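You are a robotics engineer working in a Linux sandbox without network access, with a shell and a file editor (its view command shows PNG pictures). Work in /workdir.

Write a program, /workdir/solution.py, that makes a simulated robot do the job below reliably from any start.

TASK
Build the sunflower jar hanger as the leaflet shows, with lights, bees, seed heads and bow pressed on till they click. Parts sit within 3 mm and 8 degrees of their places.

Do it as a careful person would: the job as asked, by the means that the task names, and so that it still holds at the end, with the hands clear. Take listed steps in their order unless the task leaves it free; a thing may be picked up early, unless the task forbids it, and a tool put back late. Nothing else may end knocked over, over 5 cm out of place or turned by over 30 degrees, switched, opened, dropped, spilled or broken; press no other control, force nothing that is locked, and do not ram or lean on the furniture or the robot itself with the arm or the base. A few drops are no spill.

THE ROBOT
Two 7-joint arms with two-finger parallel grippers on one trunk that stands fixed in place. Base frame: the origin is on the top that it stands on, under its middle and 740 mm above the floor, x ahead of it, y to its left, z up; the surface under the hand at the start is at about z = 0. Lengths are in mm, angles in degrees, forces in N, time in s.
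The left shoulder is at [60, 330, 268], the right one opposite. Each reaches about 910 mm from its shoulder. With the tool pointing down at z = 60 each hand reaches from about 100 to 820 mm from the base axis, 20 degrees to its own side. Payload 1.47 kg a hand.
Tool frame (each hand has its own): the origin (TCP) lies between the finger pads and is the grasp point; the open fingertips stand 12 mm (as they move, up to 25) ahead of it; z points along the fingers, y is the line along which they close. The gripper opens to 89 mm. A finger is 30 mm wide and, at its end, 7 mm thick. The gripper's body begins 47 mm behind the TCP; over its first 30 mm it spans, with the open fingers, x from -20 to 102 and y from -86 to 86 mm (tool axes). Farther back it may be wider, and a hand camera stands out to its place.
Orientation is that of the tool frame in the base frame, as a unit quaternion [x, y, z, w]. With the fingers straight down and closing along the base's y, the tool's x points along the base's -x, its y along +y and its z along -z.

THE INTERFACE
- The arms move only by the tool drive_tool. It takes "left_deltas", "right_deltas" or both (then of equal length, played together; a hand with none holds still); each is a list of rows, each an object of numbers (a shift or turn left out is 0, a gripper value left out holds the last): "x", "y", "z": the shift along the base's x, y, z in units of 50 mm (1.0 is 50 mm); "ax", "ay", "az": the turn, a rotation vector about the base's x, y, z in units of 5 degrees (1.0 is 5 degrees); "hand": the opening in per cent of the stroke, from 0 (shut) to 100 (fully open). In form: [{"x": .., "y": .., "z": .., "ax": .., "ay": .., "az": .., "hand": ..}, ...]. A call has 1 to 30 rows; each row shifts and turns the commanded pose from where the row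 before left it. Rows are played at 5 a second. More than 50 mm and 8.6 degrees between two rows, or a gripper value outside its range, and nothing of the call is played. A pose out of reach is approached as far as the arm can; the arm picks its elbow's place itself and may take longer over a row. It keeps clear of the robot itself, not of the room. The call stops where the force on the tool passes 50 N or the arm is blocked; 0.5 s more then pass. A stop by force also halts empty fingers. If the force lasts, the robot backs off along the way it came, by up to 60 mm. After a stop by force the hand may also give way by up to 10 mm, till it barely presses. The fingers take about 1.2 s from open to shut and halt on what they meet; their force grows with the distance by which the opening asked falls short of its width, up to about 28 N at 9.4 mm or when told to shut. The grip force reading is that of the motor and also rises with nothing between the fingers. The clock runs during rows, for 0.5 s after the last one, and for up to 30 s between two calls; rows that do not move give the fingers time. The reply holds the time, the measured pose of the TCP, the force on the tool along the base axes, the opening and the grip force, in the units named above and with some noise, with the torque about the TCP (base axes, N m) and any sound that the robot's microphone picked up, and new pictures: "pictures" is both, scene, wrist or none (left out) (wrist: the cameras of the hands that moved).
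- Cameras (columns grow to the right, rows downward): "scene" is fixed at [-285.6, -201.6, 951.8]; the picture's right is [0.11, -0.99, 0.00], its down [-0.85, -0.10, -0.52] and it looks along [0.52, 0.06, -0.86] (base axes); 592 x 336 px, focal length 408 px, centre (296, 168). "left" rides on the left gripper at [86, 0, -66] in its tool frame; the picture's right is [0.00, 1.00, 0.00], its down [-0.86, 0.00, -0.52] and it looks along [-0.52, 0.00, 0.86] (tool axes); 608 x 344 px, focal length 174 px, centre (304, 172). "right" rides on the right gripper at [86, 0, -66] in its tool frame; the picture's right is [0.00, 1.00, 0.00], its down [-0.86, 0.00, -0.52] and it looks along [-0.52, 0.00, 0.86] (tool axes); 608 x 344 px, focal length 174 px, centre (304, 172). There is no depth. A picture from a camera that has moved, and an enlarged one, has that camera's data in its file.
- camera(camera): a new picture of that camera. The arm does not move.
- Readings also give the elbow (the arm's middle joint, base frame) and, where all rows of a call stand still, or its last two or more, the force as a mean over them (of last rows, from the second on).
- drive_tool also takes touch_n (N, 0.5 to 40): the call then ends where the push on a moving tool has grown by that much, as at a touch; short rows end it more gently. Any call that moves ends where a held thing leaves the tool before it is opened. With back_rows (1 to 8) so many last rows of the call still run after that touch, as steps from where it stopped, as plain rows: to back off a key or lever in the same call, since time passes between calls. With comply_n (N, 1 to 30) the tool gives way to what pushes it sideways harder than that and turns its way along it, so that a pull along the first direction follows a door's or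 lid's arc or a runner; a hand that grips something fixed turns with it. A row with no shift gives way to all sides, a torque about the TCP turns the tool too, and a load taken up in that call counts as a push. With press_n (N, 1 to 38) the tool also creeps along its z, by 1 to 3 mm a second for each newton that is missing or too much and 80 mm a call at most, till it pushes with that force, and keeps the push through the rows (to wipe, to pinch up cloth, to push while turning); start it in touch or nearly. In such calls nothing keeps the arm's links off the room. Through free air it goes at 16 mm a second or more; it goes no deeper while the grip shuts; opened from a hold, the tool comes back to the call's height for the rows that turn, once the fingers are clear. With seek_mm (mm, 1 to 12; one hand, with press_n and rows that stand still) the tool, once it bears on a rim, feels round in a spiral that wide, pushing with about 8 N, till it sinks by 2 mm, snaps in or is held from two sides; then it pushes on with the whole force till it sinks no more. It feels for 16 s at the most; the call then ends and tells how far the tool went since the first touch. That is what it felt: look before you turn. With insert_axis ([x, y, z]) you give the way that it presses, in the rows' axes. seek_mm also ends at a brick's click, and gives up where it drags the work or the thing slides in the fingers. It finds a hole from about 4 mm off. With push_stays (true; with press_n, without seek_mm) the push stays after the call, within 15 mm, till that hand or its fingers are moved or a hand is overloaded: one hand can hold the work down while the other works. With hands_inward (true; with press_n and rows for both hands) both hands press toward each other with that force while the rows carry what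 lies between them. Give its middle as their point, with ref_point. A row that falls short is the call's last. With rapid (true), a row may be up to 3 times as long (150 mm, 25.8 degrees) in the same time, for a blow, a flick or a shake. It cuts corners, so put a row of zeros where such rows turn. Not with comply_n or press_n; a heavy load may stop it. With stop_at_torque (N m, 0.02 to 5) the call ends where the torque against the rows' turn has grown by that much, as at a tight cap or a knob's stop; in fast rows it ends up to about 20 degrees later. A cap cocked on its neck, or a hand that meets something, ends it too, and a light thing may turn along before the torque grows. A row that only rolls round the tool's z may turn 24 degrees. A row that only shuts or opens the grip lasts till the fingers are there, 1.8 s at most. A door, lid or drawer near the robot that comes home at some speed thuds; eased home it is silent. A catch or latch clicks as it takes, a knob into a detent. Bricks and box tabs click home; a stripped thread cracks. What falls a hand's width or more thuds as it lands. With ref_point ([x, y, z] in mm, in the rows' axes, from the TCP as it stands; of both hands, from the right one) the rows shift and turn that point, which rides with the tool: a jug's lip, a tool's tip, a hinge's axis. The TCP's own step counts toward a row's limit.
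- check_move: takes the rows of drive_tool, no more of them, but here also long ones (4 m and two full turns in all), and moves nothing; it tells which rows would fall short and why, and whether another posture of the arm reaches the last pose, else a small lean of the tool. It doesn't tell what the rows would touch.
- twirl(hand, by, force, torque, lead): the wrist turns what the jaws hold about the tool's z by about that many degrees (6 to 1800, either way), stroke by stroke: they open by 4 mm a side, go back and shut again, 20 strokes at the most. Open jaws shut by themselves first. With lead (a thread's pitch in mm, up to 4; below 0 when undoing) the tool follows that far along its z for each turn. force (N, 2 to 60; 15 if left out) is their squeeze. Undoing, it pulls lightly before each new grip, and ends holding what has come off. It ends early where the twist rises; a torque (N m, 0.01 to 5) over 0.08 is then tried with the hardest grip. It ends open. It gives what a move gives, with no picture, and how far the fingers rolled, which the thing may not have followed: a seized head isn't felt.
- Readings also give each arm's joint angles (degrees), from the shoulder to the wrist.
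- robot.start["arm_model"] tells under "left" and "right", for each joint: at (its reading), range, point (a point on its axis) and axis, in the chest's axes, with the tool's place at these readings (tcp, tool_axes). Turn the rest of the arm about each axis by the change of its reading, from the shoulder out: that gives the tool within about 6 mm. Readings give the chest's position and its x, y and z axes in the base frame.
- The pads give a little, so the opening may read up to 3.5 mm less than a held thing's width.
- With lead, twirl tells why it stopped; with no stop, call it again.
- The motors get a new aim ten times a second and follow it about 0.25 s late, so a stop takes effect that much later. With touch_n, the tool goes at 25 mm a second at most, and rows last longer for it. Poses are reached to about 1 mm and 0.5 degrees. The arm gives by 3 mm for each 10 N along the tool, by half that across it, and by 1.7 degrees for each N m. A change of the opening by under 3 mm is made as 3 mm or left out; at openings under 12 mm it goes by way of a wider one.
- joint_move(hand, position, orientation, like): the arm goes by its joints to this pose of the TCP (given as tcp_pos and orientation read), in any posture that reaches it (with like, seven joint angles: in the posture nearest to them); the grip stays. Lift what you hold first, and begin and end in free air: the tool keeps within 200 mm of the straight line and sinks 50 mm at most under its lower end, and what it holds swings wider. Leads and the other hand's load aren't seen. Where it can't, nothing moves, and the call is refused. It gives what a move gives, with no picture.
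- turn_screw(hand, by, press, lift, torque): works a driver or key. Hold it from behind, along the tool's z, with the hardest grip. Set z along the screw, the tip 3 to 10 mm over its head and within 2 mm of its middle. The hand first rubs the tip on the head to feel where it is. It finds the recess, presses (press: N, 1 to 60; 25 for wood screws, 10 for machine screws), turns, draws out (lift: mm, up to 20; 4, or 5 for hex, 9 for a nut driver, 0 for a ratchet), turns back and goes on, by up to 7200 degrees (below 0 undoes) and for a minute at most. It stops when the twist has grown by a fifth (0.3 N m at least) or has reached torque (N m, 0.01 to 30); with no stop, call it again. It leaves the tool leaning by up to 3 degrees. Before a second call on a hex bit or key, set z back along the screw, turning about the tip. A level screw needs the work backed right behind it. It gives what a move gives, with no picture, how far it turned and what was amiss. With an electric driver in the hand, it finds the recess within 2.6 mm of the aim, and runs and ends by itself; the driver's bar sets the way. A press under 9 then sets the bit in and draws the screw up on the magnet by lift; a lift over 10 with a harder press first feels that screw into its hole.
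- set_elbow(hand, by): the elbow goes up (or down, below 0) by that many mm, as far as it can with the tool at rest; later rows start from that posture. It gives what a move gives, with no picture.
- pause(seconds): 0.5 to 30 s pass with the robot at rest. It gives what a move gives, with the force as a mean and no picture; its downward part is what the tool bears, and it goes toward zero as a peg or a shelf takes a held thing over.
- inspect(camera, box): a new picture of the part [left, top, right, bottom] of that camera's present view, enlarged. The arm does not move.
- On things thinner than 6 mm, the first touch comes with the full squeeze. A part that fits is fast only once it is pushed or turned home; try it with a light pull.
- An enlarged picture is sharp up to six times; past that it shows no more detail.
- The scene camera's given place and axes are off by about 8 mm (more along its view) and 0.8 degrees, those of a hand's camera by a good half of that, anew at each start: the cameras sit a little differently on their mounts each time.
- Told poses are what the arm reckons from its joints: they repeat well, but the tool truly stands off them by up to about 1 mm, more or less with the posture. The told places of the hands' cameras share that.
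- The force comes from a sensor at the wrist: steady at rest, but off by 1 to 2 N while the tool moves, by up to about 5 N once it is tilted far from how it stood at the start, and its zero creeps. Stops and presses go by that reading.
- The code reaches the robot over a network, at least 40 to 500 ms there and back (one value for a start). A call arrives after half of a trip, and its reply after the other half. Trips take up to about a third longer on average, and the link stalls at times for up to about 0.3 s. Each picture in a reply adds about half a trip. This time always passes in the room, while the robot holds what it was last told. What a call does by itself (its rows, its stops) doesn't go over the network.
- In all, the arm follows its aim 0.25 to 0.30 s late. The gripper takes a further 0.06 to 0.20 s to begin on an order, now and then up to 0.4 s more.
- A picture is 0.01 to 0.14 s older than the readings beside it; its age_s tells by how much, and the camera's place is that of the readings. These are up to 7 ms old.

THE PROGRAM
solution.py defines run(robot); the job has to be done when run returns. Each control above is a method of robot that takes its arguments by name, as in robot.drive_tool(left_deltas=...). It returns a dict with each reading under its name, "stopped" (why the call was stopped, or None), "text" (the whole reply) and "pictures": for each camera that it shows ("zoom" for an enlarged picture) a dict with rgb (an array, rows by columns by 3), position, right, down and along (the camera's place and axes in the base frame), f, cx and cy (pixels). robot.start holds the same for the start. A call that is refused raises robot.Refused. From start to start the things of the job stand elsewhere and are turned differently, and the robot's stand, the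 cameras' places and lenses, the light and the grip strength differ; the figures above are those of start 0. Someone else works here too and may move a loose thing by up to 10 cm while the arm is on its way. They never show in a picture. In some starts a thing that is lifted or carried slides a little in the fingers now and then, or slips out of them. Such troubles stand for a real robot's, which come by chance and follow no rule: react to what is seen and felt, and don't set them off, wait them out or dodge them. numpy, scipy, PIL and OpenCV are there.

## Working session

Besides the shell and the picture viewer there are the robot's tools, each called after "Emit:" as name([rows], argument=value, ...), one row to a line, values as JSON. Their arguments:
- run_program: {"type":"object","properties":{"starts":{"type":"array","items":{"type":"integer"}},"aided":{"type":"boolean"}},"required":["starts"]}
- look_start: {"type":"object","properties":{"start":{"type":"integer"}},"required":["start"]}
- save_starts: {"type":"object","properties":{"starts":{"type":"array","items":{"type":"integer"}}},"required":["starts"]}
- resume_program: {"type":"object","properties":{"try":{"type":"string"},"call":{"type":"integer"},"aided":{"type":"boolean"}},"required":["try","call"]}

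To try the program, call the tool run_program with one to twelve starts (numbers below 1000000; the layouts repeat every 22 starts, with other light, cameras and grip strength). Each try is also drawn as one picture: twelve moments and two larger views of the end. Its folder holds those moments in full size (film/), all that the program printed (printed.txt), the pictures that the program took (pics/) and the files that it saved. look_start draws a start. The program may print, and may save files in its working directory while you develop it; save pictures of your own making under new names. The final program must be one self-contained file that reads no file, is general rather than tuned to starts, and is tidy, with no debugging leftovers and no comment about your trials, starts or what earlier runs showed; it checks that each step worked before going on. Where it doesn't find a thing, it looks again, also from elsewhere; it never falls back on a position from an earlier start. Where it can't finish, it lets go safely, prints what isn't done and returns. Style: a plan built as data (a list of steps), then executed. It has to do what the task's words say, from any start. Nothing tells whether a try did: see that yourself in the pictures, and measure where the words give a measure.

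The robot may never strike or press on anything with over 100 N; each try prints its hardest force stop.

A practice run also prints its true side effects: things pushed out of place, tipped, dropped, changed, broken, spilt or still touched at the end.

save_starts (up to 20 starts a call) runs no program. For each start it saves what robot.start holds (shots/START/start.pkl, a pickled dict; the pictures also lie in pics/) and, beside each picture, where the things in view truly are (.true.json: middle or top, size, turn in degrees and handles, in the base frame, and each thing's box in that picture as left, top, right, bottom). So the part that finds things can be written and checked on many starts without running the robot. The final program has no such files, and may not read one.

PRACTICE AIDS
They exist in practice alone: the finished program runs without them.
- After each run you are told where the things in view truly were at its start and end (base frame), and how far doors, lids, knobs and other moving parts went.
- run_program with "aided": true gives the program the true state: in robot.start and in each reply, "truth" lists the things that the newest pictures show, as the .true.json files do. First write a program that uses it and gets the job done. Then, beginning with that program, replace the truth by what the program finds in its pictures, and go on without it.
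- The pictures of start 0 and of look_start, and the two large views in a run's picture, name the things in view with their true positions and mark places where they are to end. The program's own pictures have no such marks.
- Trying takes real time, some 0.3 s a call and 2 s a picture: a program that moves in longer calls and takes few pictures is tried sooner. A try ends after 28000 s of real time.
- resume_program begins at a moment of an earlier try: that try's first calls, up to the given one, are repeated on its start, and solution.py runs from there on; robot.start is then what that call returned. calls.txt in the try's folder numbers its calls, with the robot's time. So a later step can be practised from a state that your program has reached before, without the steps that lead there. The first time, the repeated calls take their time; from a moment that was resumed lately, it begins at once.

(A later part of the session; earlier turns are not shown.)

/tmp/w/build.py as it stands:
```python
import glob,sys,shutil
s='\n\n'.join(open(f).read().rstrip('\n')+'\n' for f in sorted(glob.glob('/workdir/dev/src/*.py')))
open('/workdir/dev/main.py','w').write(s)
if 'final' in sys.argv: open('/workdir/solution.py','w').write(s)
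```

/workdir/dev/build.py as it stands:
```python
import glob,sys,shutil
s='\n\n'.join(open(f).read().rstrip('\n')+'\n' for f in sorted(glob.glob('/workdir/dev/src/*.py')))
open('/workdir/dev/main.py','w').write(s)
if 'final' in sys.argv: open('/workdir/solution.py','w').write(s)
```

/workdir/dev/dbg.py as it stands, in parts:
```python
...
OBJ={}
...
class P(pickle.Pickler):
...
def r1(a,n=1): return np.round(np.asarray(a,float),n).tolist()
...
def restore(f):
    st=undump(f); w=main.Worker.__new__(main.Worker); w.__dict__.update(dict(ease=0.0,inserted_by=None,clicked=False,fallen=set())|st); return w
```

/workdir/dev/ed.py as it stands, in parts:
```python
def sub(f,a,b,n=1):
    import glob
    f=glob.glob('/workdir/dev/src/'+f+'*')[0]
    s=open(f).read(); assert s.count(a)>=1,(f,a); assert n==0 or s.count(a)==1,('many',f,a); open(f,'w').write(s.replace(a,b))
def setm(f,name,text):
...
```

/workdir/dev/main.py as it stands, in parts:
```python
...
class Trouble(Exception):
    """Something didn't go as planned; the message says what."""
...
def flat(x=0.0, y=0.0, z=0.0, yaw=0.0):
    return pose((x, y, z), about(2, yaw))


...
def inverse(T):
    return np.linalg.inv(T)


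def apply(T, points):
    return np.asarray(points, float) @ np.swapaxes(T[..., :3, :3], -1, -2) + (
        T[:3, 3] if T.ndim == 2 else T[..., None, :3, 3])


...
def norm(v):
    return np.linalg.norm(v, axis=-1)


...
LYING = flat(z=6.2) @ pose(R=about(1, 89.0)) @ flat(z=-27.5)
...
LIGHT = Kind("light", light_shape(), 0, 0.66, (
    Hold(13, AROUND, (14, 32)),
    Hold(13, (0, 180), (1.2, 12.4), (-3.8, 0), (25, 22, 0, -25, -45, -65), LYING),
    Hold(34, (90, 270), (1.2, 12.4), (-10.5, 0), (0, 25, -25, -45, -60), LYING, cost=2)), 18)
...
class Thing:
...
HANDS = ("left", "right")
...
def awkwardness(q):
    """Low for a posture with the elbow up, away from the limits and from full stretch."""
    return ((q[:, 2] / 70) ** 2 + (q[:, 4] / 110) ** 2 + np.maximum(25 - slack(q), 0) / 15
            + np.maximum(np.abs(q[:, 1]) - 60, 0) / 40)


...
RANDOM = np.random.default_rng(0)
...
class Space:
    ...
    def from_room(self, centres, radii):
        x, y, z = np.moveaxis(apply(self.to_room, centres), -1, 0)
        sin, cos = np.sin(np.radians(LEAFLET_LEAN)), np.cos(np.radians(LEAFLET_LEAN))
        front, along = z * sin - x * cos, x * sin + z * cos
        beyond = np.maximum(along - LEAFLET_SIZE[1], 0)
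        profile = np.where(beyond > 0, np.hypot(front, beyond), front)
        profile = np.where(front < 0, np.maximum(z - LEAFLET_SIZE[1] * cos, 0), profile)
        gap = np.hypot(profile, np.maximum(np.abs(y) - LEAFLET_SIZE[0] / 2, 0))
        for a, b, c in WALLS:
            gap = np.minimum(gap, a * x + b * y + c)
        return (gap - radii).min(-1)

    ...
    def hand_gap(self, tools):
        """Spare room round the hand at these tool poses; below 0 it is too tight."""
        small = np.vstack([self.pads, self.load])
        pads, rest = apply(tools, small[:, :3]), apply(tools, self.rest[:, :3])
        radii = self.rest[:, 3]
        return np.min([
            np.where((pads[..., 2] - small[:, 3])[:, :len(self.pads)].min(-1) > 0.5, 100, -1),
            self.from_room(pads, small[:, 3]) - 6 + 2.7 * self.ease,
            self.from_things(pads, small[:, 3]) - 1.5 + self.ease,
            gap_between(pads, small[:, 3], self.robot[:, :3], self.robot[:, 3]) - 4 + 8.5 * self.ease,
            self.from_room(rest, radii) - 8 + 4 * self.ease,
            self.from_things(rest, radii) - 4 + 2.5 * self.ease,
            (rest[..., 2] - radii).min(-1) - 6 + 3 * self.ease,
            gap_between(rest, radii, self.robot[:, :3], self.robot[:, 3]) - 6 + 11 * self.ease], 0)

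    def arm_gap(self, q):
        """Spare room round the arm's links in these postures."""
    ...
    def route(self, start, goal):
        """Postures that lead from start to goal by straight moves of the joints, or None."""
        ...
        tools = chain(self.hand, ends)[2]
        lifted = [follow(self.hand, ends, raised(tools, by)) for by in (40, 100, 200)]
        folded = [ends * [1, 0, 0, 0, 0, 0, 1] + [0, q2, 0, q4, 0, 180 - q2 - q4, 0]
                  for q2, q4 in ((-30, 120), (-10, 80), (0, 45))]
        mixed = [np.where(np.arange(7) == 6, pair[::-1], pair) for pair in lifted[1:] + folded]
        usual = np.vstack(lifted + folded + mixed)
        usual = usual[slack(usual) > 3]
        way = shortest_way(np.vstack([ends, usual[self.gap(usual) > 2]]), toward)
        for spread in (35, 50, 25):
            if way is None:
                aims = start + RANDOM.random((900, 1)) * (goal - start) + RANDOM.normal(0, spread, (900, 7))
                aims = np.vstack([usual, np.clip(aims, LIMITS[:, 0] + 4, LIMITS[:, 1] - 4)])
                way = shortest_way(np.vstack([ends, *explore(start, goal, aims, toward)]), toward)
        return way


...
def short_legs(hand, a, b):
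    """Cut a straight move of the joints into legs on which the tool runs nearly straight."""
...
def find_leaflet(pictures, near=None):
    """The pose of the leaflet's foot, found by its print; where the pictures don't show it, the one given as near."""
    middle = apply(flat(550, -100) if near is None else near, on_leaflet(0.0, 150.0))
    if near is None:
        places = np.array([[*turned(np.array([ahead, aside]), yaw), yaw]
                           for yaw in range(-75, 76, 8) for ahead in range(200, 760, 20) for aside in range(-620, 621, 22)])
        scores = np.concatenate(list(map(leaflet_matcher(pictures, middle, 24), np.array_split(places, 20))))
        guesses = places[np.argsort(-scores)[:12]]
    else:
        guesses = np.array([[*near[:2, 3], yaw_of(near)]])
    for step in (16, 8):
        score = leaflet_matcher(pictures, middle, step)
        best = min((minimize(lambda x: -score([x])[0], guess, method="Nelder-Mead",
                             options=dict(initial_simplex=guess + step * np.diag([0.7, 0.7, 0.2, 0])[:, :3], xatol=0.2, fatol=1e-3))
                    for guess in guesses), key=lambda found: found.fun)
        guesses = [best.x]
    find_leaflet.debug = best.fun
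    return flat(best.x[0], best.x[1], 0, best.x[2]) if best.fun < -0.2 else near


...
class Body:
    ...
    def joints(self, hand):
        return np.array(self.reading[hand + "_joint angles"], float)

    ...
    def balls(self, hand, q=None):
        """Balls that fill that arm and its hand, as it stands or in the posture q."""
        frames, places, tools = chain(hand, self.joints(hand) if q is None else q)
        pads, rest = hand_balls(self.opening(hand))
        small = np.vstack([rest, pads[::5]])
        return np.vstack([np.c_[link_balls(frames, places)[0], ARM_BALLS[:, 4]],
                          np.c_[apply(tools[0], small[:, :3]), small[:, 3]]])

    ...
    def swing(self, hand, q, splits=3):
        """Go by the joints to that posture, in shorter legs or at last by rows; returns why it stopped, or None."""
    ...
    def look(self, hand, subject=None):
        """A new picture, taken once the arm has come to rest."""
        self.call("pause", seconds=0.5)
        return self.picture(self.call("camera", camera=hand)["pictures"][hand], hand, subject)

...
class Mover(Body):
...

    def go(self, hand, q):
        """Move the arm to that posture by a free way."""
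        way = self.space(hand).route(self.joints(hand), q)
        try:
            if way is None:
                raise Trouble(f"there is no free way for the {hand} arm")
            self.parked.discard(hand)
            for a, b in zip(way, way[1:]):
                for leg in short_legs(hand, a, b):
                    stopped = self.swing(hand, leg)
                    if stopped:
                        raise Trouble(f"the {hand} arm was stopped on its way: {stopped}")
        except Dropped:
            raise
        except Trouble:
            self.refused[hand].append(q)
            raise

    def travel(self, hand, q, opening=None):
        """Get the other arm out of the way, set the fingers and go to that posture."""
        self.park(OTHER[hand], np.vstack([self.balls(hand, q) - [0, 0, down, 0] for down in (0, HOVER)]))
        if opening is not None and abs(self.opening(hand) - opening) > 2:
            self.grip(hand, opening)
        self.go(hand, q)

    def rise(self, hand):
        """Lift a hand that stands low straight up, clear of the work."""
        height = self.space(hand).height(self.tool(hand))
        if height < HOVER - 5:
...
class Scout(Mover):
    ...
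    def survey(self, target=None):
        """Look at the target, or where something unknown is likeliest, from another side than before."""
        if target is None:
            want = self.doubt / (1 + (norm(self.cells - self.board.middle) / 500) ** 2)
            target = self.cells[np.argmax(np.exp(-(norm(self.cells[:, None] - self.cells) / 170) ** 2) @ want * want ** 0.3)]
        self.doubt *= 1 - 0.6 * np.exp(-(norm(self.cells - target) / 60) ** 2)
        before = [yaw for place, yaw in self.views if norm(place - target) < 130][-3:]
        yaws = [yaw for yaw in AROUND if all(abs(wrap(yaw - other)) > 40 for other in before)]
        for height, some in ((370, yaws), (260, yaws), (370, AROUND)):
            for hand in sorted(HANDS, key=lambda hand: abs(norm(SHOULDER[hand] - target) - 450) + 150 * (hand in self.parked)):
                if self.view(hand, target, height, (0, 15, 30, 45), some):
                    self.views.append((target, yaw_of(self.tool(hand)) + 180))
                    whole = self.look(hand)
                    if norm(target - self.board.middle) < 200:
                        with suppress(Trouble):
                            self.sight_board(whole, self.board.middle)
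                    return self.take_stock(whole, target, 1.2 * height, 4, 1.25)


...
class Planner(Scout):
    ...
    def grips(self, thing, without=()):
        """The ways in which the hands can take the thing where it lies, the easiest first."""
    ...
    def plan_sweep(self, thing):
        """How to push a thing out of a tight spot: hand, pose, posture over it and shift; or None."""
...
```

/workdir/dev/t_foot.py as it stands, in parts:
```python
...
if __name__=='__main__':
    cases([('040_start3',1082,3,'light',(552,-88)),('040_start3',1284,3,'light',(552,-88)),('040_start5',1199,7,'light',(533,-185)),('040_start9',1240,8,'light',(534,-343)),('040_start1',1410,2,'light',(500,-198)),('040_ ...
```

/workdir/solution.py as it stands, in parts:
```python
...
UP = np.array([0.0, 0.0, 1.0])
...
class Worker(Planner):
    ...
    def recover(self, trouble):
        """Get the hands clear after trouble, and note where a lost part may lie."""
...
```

```bash
cd /workdir/dev; cat ed.py; cat t_sweep.py; cat x_stage.py; cat allplan.sh; cat t_route.py | head -40
```

```text
def sub(f,a,b,n=1):
    import glob
    f=glob.glob('/workdir/dev/src/'+f+'*')[0]
    s=open(f).read(); assert s.count(a)>=1,(f,a); assert n==0 or s.count(a)==1,('many',f,a); open(f,'w').write(s.replace(a,b))
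def setm(f,name,text):
    "replace a method or function by name"
    import glob,re
    f=glob.glob('/workdir/dev/src/'+f+'*')[0]; L=open(f).read().split('\n')
    i=[k for k,l in enumerate(L) if re.match(r'\s*def '+name+r'\(',l)]; assert len(i)==1,(name,i); i=i[0]; ind=len(L[i])-len(L[i].lstrip()); j=i+1
    while j<len(L) and (not L[j].strip() or len(L[j])-len(L[j].lstrip())>ind): j+=1
    while not L[j-1].strip(): j-=1
    L[i:j]=text.strip('\n').split('\n') if text else []; open(f,'w').write('\n'.join(L))
from dbg import *
from t_rescue import last
for run,kind in (('035_start6',BEE),('035_start20',BEE),('035_start18',BEE),('040_start11',LIGHT),('040_start13',LIGHT)):
    w=restore(last(run)); th=[t for t in w.things if t.kind is kind]
    for t in th:
        t.pose=raised(t.pose,-t.foot[2]); t0=time.time(); print(run,r1(t.middle),'axis',r1(t.pose[:3,2],2),'grips',[len(w.grips(t)) for w.ease in (0,1)]); p=w.plan_sweep(t)
        print('   ',p and (p[0],r1(p[1][:3,3]),'z',r1(p[1][:3,2],2),'x',r1(p[1][:3,0],2),r1(p[3])),'ease',w.ease,'%.1fs'%(time.time()-t0))
        if p:
            pads,rest=hand_balls(0)
            print('    gaps',[[round(float(gap_between(apply(pose(k*p[3])@p[1],b[:,:3]),b[:,3],FIXED_BALLS[:,:3],FIXED_BALLS[:,3]))) for b in (pads,rest)] for k in (0,.15,.3,.5,1)])
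"experiment: roll lights into tight spots, then fit them"
import sys; sys.path.insert(0,'/workdir/dev')
import dbg, main
from dbg import *
DUMMY=replace(LIGHT,name='other'); dbg.OBJ['kother']=DUMMY; dbg.IDS[id(DUMMY)]='kother'
def stage(w,place,way,far):
    yaw=np.degrees(np.arctan2(way[1],way[0]))+90; best=[]
    for t in [t for t in w.things if t.kind is LIGHT and t.rest is LYING]:
        for g in w.grips(t)[:40:3]:
            poses=[flat(0,0,0,y)@LYING for y in (yaw,yaw+180)]; poses=[pose((place-Thing(LIGHT,T).middle)*[1,1,0])@T for T in poses]
            c=w.costs(w.space_for(g.hand,g.hold.width+12,(t,)),poses,g.tool[None])[0][:,0]
            best+=[replace(g,cost=g.cost+a,spot=T) for a,T in zip(c,poses) if np.isfinite(a)]
    if not best: return main.print('STAGE none')
    w.pick(min(best,key=lambda g:g.cost)); w.set_down(); t=w.things[-1]
    tools,poor=sweeps(t,way); opts=[]; w.ease=1.3
    for hand in HANDS:
        free=np.flatnonzero(w.space_for(hand,0,(t,)).hand_gap(pose(far*way)@tools)>0)
        c,q=(a[0] for a in w.costs(w.space_for(hand,0),[np.eye(4)],tools[free])); c=c+poor[free]+8*np.abs(tools[free][:,:3,0]@way)+8*np.abs(tools[free][:,:3,2]@np.cross(UP,way))
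        opts+=[(a,hand,T,b) for a,T,b in zip(c,tools[free],q) if np.isfinite(a)]
    if opts:
        _,hand,T,q=min(opts,key=lambda o:o[0]); w.travel(hand,q,0); w.move(hand,raised(T,25),rest=2); w.move(hand,T,step=3,touch_n=4,rest=1); w.shift(hand,far*way,step=9); w.shift(hand,[0,0,HOVER],step=15)
    w.things.remove(t); w.lose(LIGHT,place+30*way,70); w.ease=0.0; main.print('STAGED',r1(place,0),len(opts)); return True
def run(robot):
    W=main.Worker; main.PLAN[:]=[s for s in PLAN if s.kind is LIGHT]; W.look_over=lambda w:None; old=W.carry_out; oldtr=W.transfers; S=dict(keep=[],n=0)
    rng=np.random.default_rng(int(abs(robot.start['left_tcp_pos'][0]*10)))
    def room(w,steps):
        for k in range(12):
            if sum(t.kind is LIGHT for t in w.things)<5 or k<4: w.survey()
    def transfers(w,step):
        hid=[t for t in w.things if t.kind is LIGHT and any(norm(t.middle-m)<20 for m in S['keep'])]
        for t in hid: t.kind=DUMMY
        return oldtr(w,step)
    def carry_out(w,step):
        if step in w.done or S['n']>=4: return
        S['n']+=1
        for t in w.things:
            if t.kind is DUMMY: t.kind=LIGHT
        S['keep']=[]; near=cKDTree(w.obstacles(())[:,:2]); c=[]
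        if True:
            for y in rng.uniform(-170,170,30): c.append((apply(w.leaflet,[-36,y,0]),w.leaflet[:3,0],43))
        else:
            for az in rng.uniform(-60,110,30):
                s=rng.choice([-1,1]); out=about(2,-s*az)[:,0]; c.append((np.array([60,s*330,0])+122*out,-out,38))
        c=[a for a in c if min(near.query(a[0][:2])[0],near.query((a[0]-25*a[1])[:2])[0])>34 and w.on_table(a[0])]
        try:
            def st(a):
                try: return stage(w,*a)
                except Trouble as e:
                    w.recover(e)
                    if w.held: w.stand_clear()
                    w.survey()
            if not any(st(a) for a in c[:5]): return
            S['keep']=[t.middle for t in w.things if t.kind is LIGHT]; old(w,step)
        except Trouble as e:
            main.print('GAVE UP',e); w.recover(e)
            if w.held: w.stand_clear()
    W.make_room,W.transfers,W.carry_out=room,transfers,carry_out
    dbg.instrument(robot)
cd /workdir/dev; export OMP_NUM_THREADS=1 OPENBLAS_NUM_THREADS=1; (python3 t_plan.py 0 1 2 3 4 5 6 7 8 9 10 > /tmp/p1.txt 2>&1 &  python3 t_plan.py 11 12 13 14 15 16 17 18 19 20 21 > /tmp/p2.txt 2>&1; wait); cat /tmp/p1.txt /tmp/p2.txt | sed -E 's/ [01]s//g; s/ +/ /g' | python3 -c "
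import sys,re
for l in sys.stdin:
    p=l.strip().split('; '); h=' '.join(p[0].split(' ')[:2]); p[0]=' '.join(p[0].split(' ')[2:])
    print(h,'; '.join(x for x in p if '!!' in x or 'EASE' in x or 'rror' in x or 'via' in x and not x.startswith('light') or re.search(r'c(1\d)\.',x)))"
from dbg import *
def cases():
    for tr in sorted(glob.glob('/workdir/runs/03[13]_*/trace.txt')):
        seen=set()
        for l in open(tr):
            if 'TROUBLE' in l and 'no free way' in l:
                n=int(l[1:].split()[0]); hand=l.split()[-2]
                if n in seen: continue
                seen.add(n); yield tr[:-9]+f'st/{n:04d}_trouble.pkl',hand
if __name__=='__main__':
  for f,hand in cases():
    w=restore(f); q=w.refused[hand][-1]; s=w.space(hand); ends=np.array([w.joints(hand),q]); T=chain(hand,ends)[2]; t0=time.time()
    ok=[s.route(ends[0],q) for _ in range(4)]
    print(f[14:-12],hand,'arm',r1(s.arm_gap(ends)),'hand',r1(s.hand_gap(T)),'h',r1(s.height(T)-25,0),r1(T[:,:3,3],0),[o and (len(o),round(float(joint_distance(np.array(o[1:]),np.array(o[:-1])).sum()/joint_distance(*ends)),1)) for o in ok],'%.1fs'%((time.time()-t0)/4))
```

```bash
cd /workdir/dev; python3 - <<'E'
from ed import *
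sub('40',"    find_leaflet.debug = best.fun\n","")
setm('70','go','''
    def go(self, hand, q):
        """Move the arm to that posture by a free way, planning anew where the robot has taken another posture."""
        try:
            if not any(self.take_way(hand, q) for _ in range(3)):
                raise Trouble(f"the {hand} arm won't keep to its way")
        except Dropped:
            raise
        except Trouble:
            self.refused[hand].append(q)
            raise

    def take_way(self, hand, q):
        """Plan a free way to that posture and follow it; returns False where the arm has left it on the way."""
        space = self.space(hand)
        way = space.route(self.joints(hand), q)
        if way is None:
            raise Trouble(f"there is no free way for the {hand} arm")
        self.parked.discard(hand)
        legs = [leg for a, b in zip(way, way[1:]) for leg in short_legs(hand, a, b)]
        for leg in legs:
            stopped = self.swing(hand, leg)
            if stopped:
                raise Trouble(f"the {hand} arm was stopped on its way: {stopped}")
            if norm(self.balls(hand) - self.balls(hand, leg))[2:].max() > 40:
                return leg is legs[-1] and space.arm_gap(self.joints(hand))[0] > 0
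        return True
''')
sub('20','''    """Low for a posture with the elbow up, away from the limits and from full stretch."""''','''    """Low for a posture with the elbow up and not far back, away from the limits and from full stretch."""''')
sub('20',"+ np.maximum(np.abs(q[:, 1]) - 60, 0) / 40)","+ np.maximum(q[:, 1] - 60, 0) / 40 + np.maximum(-45 - q[:, 1], 0) / 15)")
sub('30','''        for spread in (35, 50, 25):
            if way is None:
                aims = start + RANDOM.random((900, 1)) * (goal - start) + RANDOM.normal(0, spread, (900, 7))
''','''        for spread, back in ((35, 45), (50, 50), (25, 70), (50, 70)):
            if way is None:
                aims = start + RANDOM.random((900, 1)) * (goal - start) + RANDOM.normal(0, spread, (900, 7))
                aims[:, 1] = np.maximum(aims[:, 1], -back)
''')
sub('30',"gap = np.minimum(gap, a * x + b * y + c)","gap = np.minimum(gap, a * x + b * y + c - 0.07 * np.maximum(z - 300, 0))")
sub('30',"self.from_room(pads, small[:, 3]) - 6 + 2.7 * self.ease","self.from_room(pads, small[:, 3]) - 6 + 4.2 * self.ease")
sub('75','''                    whole = self.look(hand)
                    if norm(target''','''                    whole = self.look(hand)
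                    self.leaflet = find_leaflet([whole], self.leaflet)
                    if norm(target''')
E
python3 build.py; cat > t_foot2.py <<'E'
"lights lying at the leaflet's foot: is there a grip or a sweep?"
from dbg import *
OBJ["kother"]=replace(LIGHT,name="other")
for run,L in (('040_start5',flat(533.1,-201.3,0,0)),('040_start3',flat(518.3,-47.6,0,45))):
  if run[-1] not in sys.argv[1]: continue
  f=[f for f in sorted(glob.glob(f'/workdir/runs/{run}/st/*_state.pkl'))][8]; w=restore(f); w.leaflet=L; w.things=[]; w.clutter=np.zeros((0,3)); w.refused={h:[] for h in HANDS}; w.held=None
  for y in (-190,-120,-50,20,90,160):
    for yaw in (90,75,0):
      T=L@flat(0,y,0,yaw)@LYING; t=Thing(LIGHT,T); P=apply(inverse(L),t.points); T=L@flat(-(P[:,0]-np.maximum(P[:,2],5.2)*.577).max(),y,0,yaw)@LYING; t=Thing(LIGHT,T); w.things=[t]; t0=time.time()
      g=[len(w.grips(t)) for w.ease in (0,.3,1)]; p=None if g[-1] else w.plan_sweep(t)
      print(run[4:],y,yaw,'x%.1f'%apply(inverse(L),t.middle)[0],g,p and (p[0],'at',r1(inverse(L)[:3,:3]@(p[1][:3,3]-t.middle),0),'z',r1(inverse(L)[:3,:3]@p[1][:3,2]),'way',r1(inverse(L)[:3,:3]@p[3],0)),'%.0fs'%(time.time()-t0),flush=True)
E
(python3 t_foot2.py 5 > /tmp/o1.txt & python3 t_foot2.py 3 > /tmp/o2.txt; wait); cat /tmp/o1.txt /tmp/o2.txt | sed 's/\.0//g'
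```

```text
start5 -190 90 x-3.4 [0, 2, 3] None 0s
start5 -190 75 x-6.4 [0, 0, 2] None 0s
start5 -190 0 x-13.7 [0, 2, 5] None 0s
start5 -120 90 x-3.4 [0, 2, 5] None 0s
start5 -120 75 x-6.4 [0, 0, 4] None 0s
start5 -120 0 x-13.7 [0, 2, 7] None 0s
start5 -50 90 x-3.4 [0, 2, 5] None 0s
start5 -50 75 x-6.4 [0, 0, 4] None 0s
start5 -50 0 x-13.7 [0, 2, 8] None 0s
start5 20 90 x-3.4 [0, 0, 2] None 0s
start5 20 75 x-6.4 [0, 0, 4] None 0s
start5 20 0 x-13.7 [0, 0, 6] None 0s
start5 90 90 x-3.4 [0, 4, 6] None 0s
start5 90 75 x-6.4 [0, 0, 4] None 0s
start5 90 0 x-13.7 [0, 4, 10] None 0s
start5 160 90 x-3.4 [0, 0, 2] None 0s
start5 160 75 x-6.4 [0, 0, 4] None 0s
start5 160 0 x-13.7 [0, 0, 8] None 0s
start3 -190 90 x-3.4 [0, 2, 3] None 0s
start3 -190 75 x-6.3 [0, 0, 2] None 0s
start3 -190 0 x-14.9 [0, 2, 5] None 0s
start3 -120 90 x-3.4 [0, 2, 3] None 0s
start3 -120 75 x-6.3 [0, 0, 4] None 0s
start3 -120 0 x-14.9 [0, 2, 8] None 0s
start3 -50 90 x-3.4 [0, 4, 6] None 0s
start3 -50 75 x-6.3 [0, 0, 4] None 0s
start3 -50 0 x-14.9 [0, 4, 10] None 0s
start3 20 90 x-3.4 [0, 4, 6] None 0s
start3 20 75 x-6.3 [0, 0, 4] None 0s
start3 20 0 x-14.9 [0, 4, 10] None 0s
start3 90 90 x-3.4 [0, 4, 6] None 0s
start3 90 75 x-6.3 [0, 0, 4] None 0s
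start3 90 0 x-14.9 [0, 4, 10] None 0s
start3 160 90 x-3.4 [0, 2, 6] None 0s
start3 160 75 x-6.3 [0, 0, 4] None 0s
start3 160 0 x-14.9 [0, 0, 8] None 0s
```

```bash
cd /workdir/dev; time bash allplan.sh 2>&1 | cut -c1-200; python3 t_route.py 2>&1 | cut -c1-200 | sed 's/\.0//g' | tail -12
```

```text
0 14s EASE SLIDE [('leaf 2', 1.9, 0.0), ('bee 3', 10.0, 0.1)] [17. 29.] grips 120 room 24; EASE0.0 press bee 3 l t15; !!light 5 NONE ([])
1 16s EASE SLIDE [('bee 3', 10.0, 0.3)] [17. 10.] grips 134 room 59
2 13s welcome plate: via(light l c6.9 tilt25 [229. 128.]->[ 87. -127.])
3 15s EASE bee 3 c8.5
4 17s 
5 13s leaf 3 r c10.5 tilt27
6 13s leaf 3 r c11.6 tilt42; welcome plate: via(light l c5.2 tilt25 [558. 85.]->[576. 233.])
7 14s leaf 3: via(leaf l c12.6 tilt14 [ 176. -316.]->[ 122. -136.]); welcome plate: via(light l c7.8 tilt25 [515. 277.]->[624. 235.]); bee 3: via(bee l c12.4 tilt27 [679. 88.]->[538. 83.])
8 13s 
9 13s 
10 14s EASE SLIDE [('bee 3', 10.0, 0.2)] [29. 16.] grips 129 room 18
11 16s EASE SLIDE [('bee 3', 1.8, 0.1)] [17. 10.] grips 128 room 22; light 5: via(light r c11.4 tilt25 [235. 249.]->[200. 89.])
12 12s leaf 3: via(leaf r c17.1 tilt27 [ 177. -366.]->[ 245. -575.]); EASE0.0 press light 3 l t15
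13 16s EASE leaf 3 c14.4; leaf 3: via(leaf l c14.4 tilt58 [ 142. -260.]->[ 128. -155.])
14 14s leaf 3 r c10.5 tilt42
15 14s EASE light 5 c11.0
16 13s 
17 14s 
18 13s EASE SLIDE [('bee 3', 10.0, 0.5)] [ 17. -10.] grips 126 room 45; leaf 3: via(leaf r c10.8 tilt27 [101. 31.]->[244. 35.]); welcome plate: via(light l c8.4 tilt25 [224. 523.]->[135. 607.]); bee 3
19 14s 
20 13s EASE0.0 press light 3 l t15
21 15s EASE leaf 3 c6.5
031_start0/st/0288 left arm [21, 21] hand [21, 2.8] h [462, 40] [[-222, 611, 507], [85, -62, 87]] [(4, 1.8), (5, 2.5), (5, 1.9), (4, 1.7)] 1.5s
031_start0/st/0777 left arm [21, 11.2] hand [21, 18.5] h [65, 38] [[258, -146, 114], [-145, 63, 88]] [(5, 2.3), (6, 2.7), (6, 2.3), (6, 2.6)] 2.3s
031_start0/st/0782 right arm [21, 14.3] hand [21, 21] h [459, 38] [[163, -715, 507], [-153, 66, 86]] [(4, 2.4), (3, 1.7), (4, 2.3), (4, 2.8)] 5.1s
031_start0/st/0797 right arm [21, 21] hand [19.6, 21] h [28, 30] [[-146, 63, 87], [180, -53, 88]] [(5, 1.9), (5, 2.4), (6, 2), (5, 2.2)] 4.4s
031_start0/st/0798 right arm [21, 21] hand [16.2, 21] h [40, 30] [[-145, 63, 99], [-50, -158, 88]] [(3, 2), (4, 1.8), (7, 2.3), (4, 2)] 8.7s
031_start4/st/0275 left arm [2, 21] hand [20.2, 21] h [543, 40] [[60, 542, 588], [-73, 100, 87]] [(7, 1.5), (7, 2), (6, 1.4), (6, 1.7)] 2.1s
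031_start4/st/0289 left arm [21, 21] hand [21, 21] h [33, 33] [[-71, 101, 87], [105, -130, 87]] [(4, 1.7), (4, 1.6), (5, 1.8), (4, 1.4)] 7.3s
031_start4/st/0290 left arm [21, 21] hand [21, 21] h [33, 33] [[-72, 101, 87], [104, -132, 87]] [(5, 1.4), (5, 1.4), (5, 1.6), (5, 1.4)] 8.6s
real	2m35.097s
user	5m5.095s
sys	0m0.305s
```

```bash
cd /workdir/dev; python3 - <<'E'
s=open('x_stage.py').read()
s=s.replace("w.leaflet[:3,0],43)","w.leaflet[:3,0],46)").replace("S['n']>=4","S['n']>=3")
s=s.replace("def run(robot):","class GiveUp(Exception): pass\ndef run(robot):")
s=s.replace("        except Trouble as e:\n            main.print('GAVE UP',e); w.recover(e)","        except (Trouble,GiveUp) as e:\n            main.print('GAVE UP',e); S['n']=9; w.recover(Trouble('x'))")
s=s.replace("    W.make_room,W.transfers","""    oldnt=W.next_transfer
    def nt(w,step):
        try: return oldnt(w,step)
        except Missing as e: raise GiveUp(str(e))
    W.next_transfer=nt
    W.make_room,W.transfers""")
open('x_stage.py','w').write(s)
E
cp x_stage.py ../solution.py
```

```text
(no output)
```

Emit:
run_program(starts=[5,3], aided=true)

```text
start 5: the program ran to its end; ended at 730 s after 511 calls; force stops 0; side effects: none; picture: runs/047_start5/film.png
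truly, at the start (base frame, mm): jar shaped board middle [362.0, -189.0, 27.0], turned -90.0 degrees; wooden leaf middle [140.0, -206.0, 5.0], turned 6.0 degrees; large orange petal ring middle [257.0, -552.0, 6.0], turned -7.0 degrees; large yellow petal ring middle [631.0, -593.0, 6.0], turned 133.0 degrees; small orange petal ring middle [353.0, -715.0, 6.0], turned -84.0 degrees; small yellow petal ring middle [431.0, -440.0, 6.0], turned -30.0 degrees; raffia band middle [437.0, 28.0, 6.0], turned -94.0 degrees; welcome plate middle [280.0, 340.0, 5.0], turned 134.0 degrees; peg light middle [451.0, 262.0, 6.0], turned -21.0 degrees; peg light middle [197.0, 237.0, 6.0], turned 65.0 degrees; peg light middle [128.0, 30.0, 6.0], turned -147.0 degrees; peg light middle [621.0, 69.0, 6.0], turned 6.0 degrees; peg light middle [506.0, 166.0, 6.0], turned 120.0 degrees; resin bee middle [433.0, 131.0, 7.0], turned 76.0 degrees; resin bee middle [405.0, 358.0, 7.0], turned 0.0 degrees; resin bee middle [324.0, 55.0, 7.0], turned 18.0 degrees
truly, at the end (base frame, mm): jar shaped board middle [362.0, -189.0, 27.0], turned -91.0 degrees; wooden leaf middle [146.0, -667.0, 5.0], turned -169.0 degrees; wooden leaf middle [150.0, -411.0, 5.0], turned -74.0 degrees; wooden leaf middle [140.0, -206.0, 5.0], turned 6.0 degrees; large orange petal ring middle [257.0, -552.0, 6.0], turned -7.0 degrees; large yellow petal ring middle [631.0, -593.0, 6.0], turned 133.0 degrees; small orange petal ring middle [353.0, -715.0, 6.0], turned -84.0 degrees; small yellow petal ring middle [431.0, -440.0, 6.0], turned -30.0 degrees; raffia band middle [437.0, 28.0, 6.0], turned -94.0 degrees; welcome plate middle [280.0, 340.0, 5.0], turned 134.0 degrees; peg light middle [441.0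, -335.0, 21.0], turned 163.0 degrees; peg light middle [446.0, -143.0, 21.0], turned -52.0 degrees; peg light middle [128.0, 30.0, 6.0], turned -147.0 degrees; peg light middle [621.0, 69.0, 6.0], turned 6.0 degrees; peg light middle [452.0, -235.0, 21.0], turned 55.0 degrees; resin bee middle [433.0, 131.0, 7.0], turned 76.0 degrees
Not done: light 4, light 5

start 3: the program ran to its end; ended at 687 s after 523 calls; force stops 0; side effects: none; picture: runs/047_start3/film.png
truly, at the start (base frame, mm): jar shaped board middle [364.0, -181.0, 27.0], turned -45.0 degrees; wooden leaf middle [693.0, -409.0, 5.0], turned -96.0 degrees; wooden leaf middle [572.0, -181.0, 5.0], turned 157.0 degrees; wooden leaf middle [731.0, -509.0, 5.0], turned -155.0 degrees; large orange petal ring middle [525.0, -368.0, 6.0], turned -34.0 degrees; large yellow petal ring middle [782.0, -282.0, 6.0], turned -161.0 degrees; small orange petal ring middle [533.0, -560.0, 6.0], turned 41.0 degrees; small yellow petal ring middle [850.0, -440.0, 6.0], turned -124.0 degrees; raffia band middle [208.0, -25.0, 6.0], turned -47.0 degrees; welcome plate middle [103.0, -105.0, 5.0], turned 40.0 degrees; peg light middle [301.0, 158.0, 6.0], turned 45.0 degrees; peg light middle [124.0, 34.0, 6.0], turned -91.0 degrees; peg light middle [467.0, -32.0, 6.0], turned 53.0 degrees; peg light middle [417.0, 8.0, 6.0], turned -176.0 degrees; resin bee middle [41.0, 160.0, 7.0], turned -49.0 degrees; resin bee middle [175.0, -342.0, 7.0], turned 42.0 degrees
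truly, at the end (base frame, mm): jar shaped board middle [364.0, -181.0, 27.0], turned -45.0 degrees; wooden leaf middle [693.0, -409.0, 5.0], turned -96.0 degrees; wooden leaf middle [572.0, -181.0, 5.0], turned 157.0 degrees; wooden leaf middle [731.0, -509.0, 5.0], turned -155.0 degrees; large orange petal ring middle [525.0, -368.0, 6.0], turned -34.0 degrees; large yellow petal ring middle [782.0, -282.0, 6.0], turned -161.0 degrees; small orange petal ring middle [533.0, -560.0, 6.0], turned 41.0 degrees; small yellow petal ring middle [850.0, -440.0, 6.0], turned -124.0 degrees; raffia band middle [208.0, -25.0, 6.0], turned -47.0 degrees; welcome plate middle [103.0, -105.0, 5.0], turned 40.0 degrees; peg light middle [460.0, -148.0, 21.0], turned 106.0 degrees; peg light middle [124.0, 34.0, 6.0], turned -91.0 degrees; peg light middle [389.0, -89.0, 21.0], turned 150.0 degrees; peg light middle [467.0, -32.0, 6.0], turned 53.0 degrees; peg light middle [523.0, -226.0, 21.0], turned 89.0 degrees; resin bee middle [184.0, 189.0, 7.0], turned 149.0 degrees
Not done: light 4, light 5
```

```bash
cd /workdir; cp dev/final_v1.py solution.py; for r in 047_start5 047_start3; do echo $r; grep -E "STAGE|TROUBLE|SWEEP|plan light|PRINT|END" runs/$r/trace.txt | cut -c1-170; done
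```

```text
047_start5
[154 194s] PRINT STAGED [496.0, -49.0, 0.0] 1084
[169 200s]  plan light 1 cpu2 light@[530.2, -48.3, 6.5] y-88.9 l89.0 right c10.9 tilt0 open 46 ease 1.0  -> [249.0, 125.0]
[192 257s]  plan light 1 cpu1 light@[262.7, 133.0, 6.2] y30.0 l89.0 right c7.9 tilt25 open 25 ease 0.0  -> [213.0, 79.0]
[214 294s]  plan light 1 cpu0 light@[212.6, 79.0, 17.1] y150.0 l0.0 right c1.0 tilt0 open 25 ease 0.0  
[280 392s] PRINT STAGED [500.0, -59.0, 0.0] 916
[295 397s]  plan light 2 cpu1 light@[535.1, -61.7, 6.5] y88.6 l89.0 right c16.0 tilt58 open 46 ease 0.3  -> [296.0, 125.0]
[316 441s]  plan light 2 cpu1 light@[282.5, 133.0, 6.2] y150.0 l89.0 right c8.2 tilt25 open 25 ease 0.0  -> [213.0, 109.0]
[341 480s]  plan light 2 cpu0 light@[212.6, 109.0, 17.1] y180.0 l0.0 right c1.1 tilt0 open 25 ease 0.0  
[406 577s] PRINT STAGED [504.0, -70.0, 0.0] 864
[421 583s]  plan light 3 cpu0 light@[535.1, -79.8, 17.1] y-0.1 l0.0 right c6.5 tilt27 open 25 ease 0.0  
[427 603s] PRINT light 3: the light isn't where it was
[427 603s] TROUBLE Trouble the light isn't where it was
[427 603s]  plan light 3 cpu1 light@[536.0, -70.3, 6.5] y-91.1 l89.0 right c9.5 tilt0 open 46 ease 0.3  -> [226.0, 103.0]
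[448 637s]  plan light 3 cpu1 light@[218.4, 88.9, 6.2] y-120.0 l89.0 right c7.0 tilt25 open 25 ease 0.0  -> [213.0, 109.0]
[471 672s]  plan light 3 cpu0 light@[212.6, 109.0, 17.1] y180.0 l0.0 right c1.2 tilt0 open 25 ease 0.0  
[511 730s] PRINT Not done: light 4, light 5
[511 730s] END real 672
047_start3
[164 195s] PRINT STAGED [524.0, -106.0, 0.0] 744
[178 200s]  plan light 1 cpu2 light@[547.2, -82.8, 6.5] y-46.3 l89.0 right c10.0 tilt0 open 46 ease 0.3  -> [623.0, -302.0]
[198 243s]  plan light 1 cpu0 light@[636.8, -294.3, 6.2] y30.0 l89.0 right c6.9 tilt25 open 25 ease 0.0  -> [647.0, -288.0]
[220 275s]  plan light 1 cpu0 light@[646.7, -288.4, 17.1] y90.0 l0.0 right c1.1 tilt0 open 25 ease 0.0  
[286 365s] PRINT STAGED [502.0, -77.0, 0.0] 655
[305 370s]  plan light 2 cpu1 light@[521.9, -55.2, 6.5] y-46.8 l89.0 right c16.3 tilt60 open 46 ease 0.0  -> [619.0, -288.0]
[329 420s]  plan light 2 cpu0 light@[636.2, -288.4, 6.2] y0.0 l89.0 right c7.1 tilt25 open 25 ease 0.0  -> [647.0, -288.0]
[351 455s]  plan light 2 cpu0 light@[646.7, -288.4, 17.1] y90.0 l0.0 right c1.1 tilt0 open 25 ease 0.0  
[416 544s] PRINT STAGED [504.0, -71.0, 0.0] 577
[431 550s]  plan light 3 cpu2 light@[527.9, -46.2, 6.5] y-45.1 l89.0 right c10.6 tilt0 open 46 ease 1.0  -> [674.0, -288.0]
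[454 601s]  plan light 3 cpu0 light@[657.2, -288.4, 6.2] y180.0 l89.0 right c6.4 tilt25 open 25 ease 0.0  -> [647.0, -288.0]
[476 634s]  plan light 3 cpu0 light@[646.7, -288.4, 17.1] y90.0 l0.0 right c1.0 tilt0 open 25 ease 0.0  
[516 687s] PRINT Not done: light 4, light 5
[516 687s] END real 660
```

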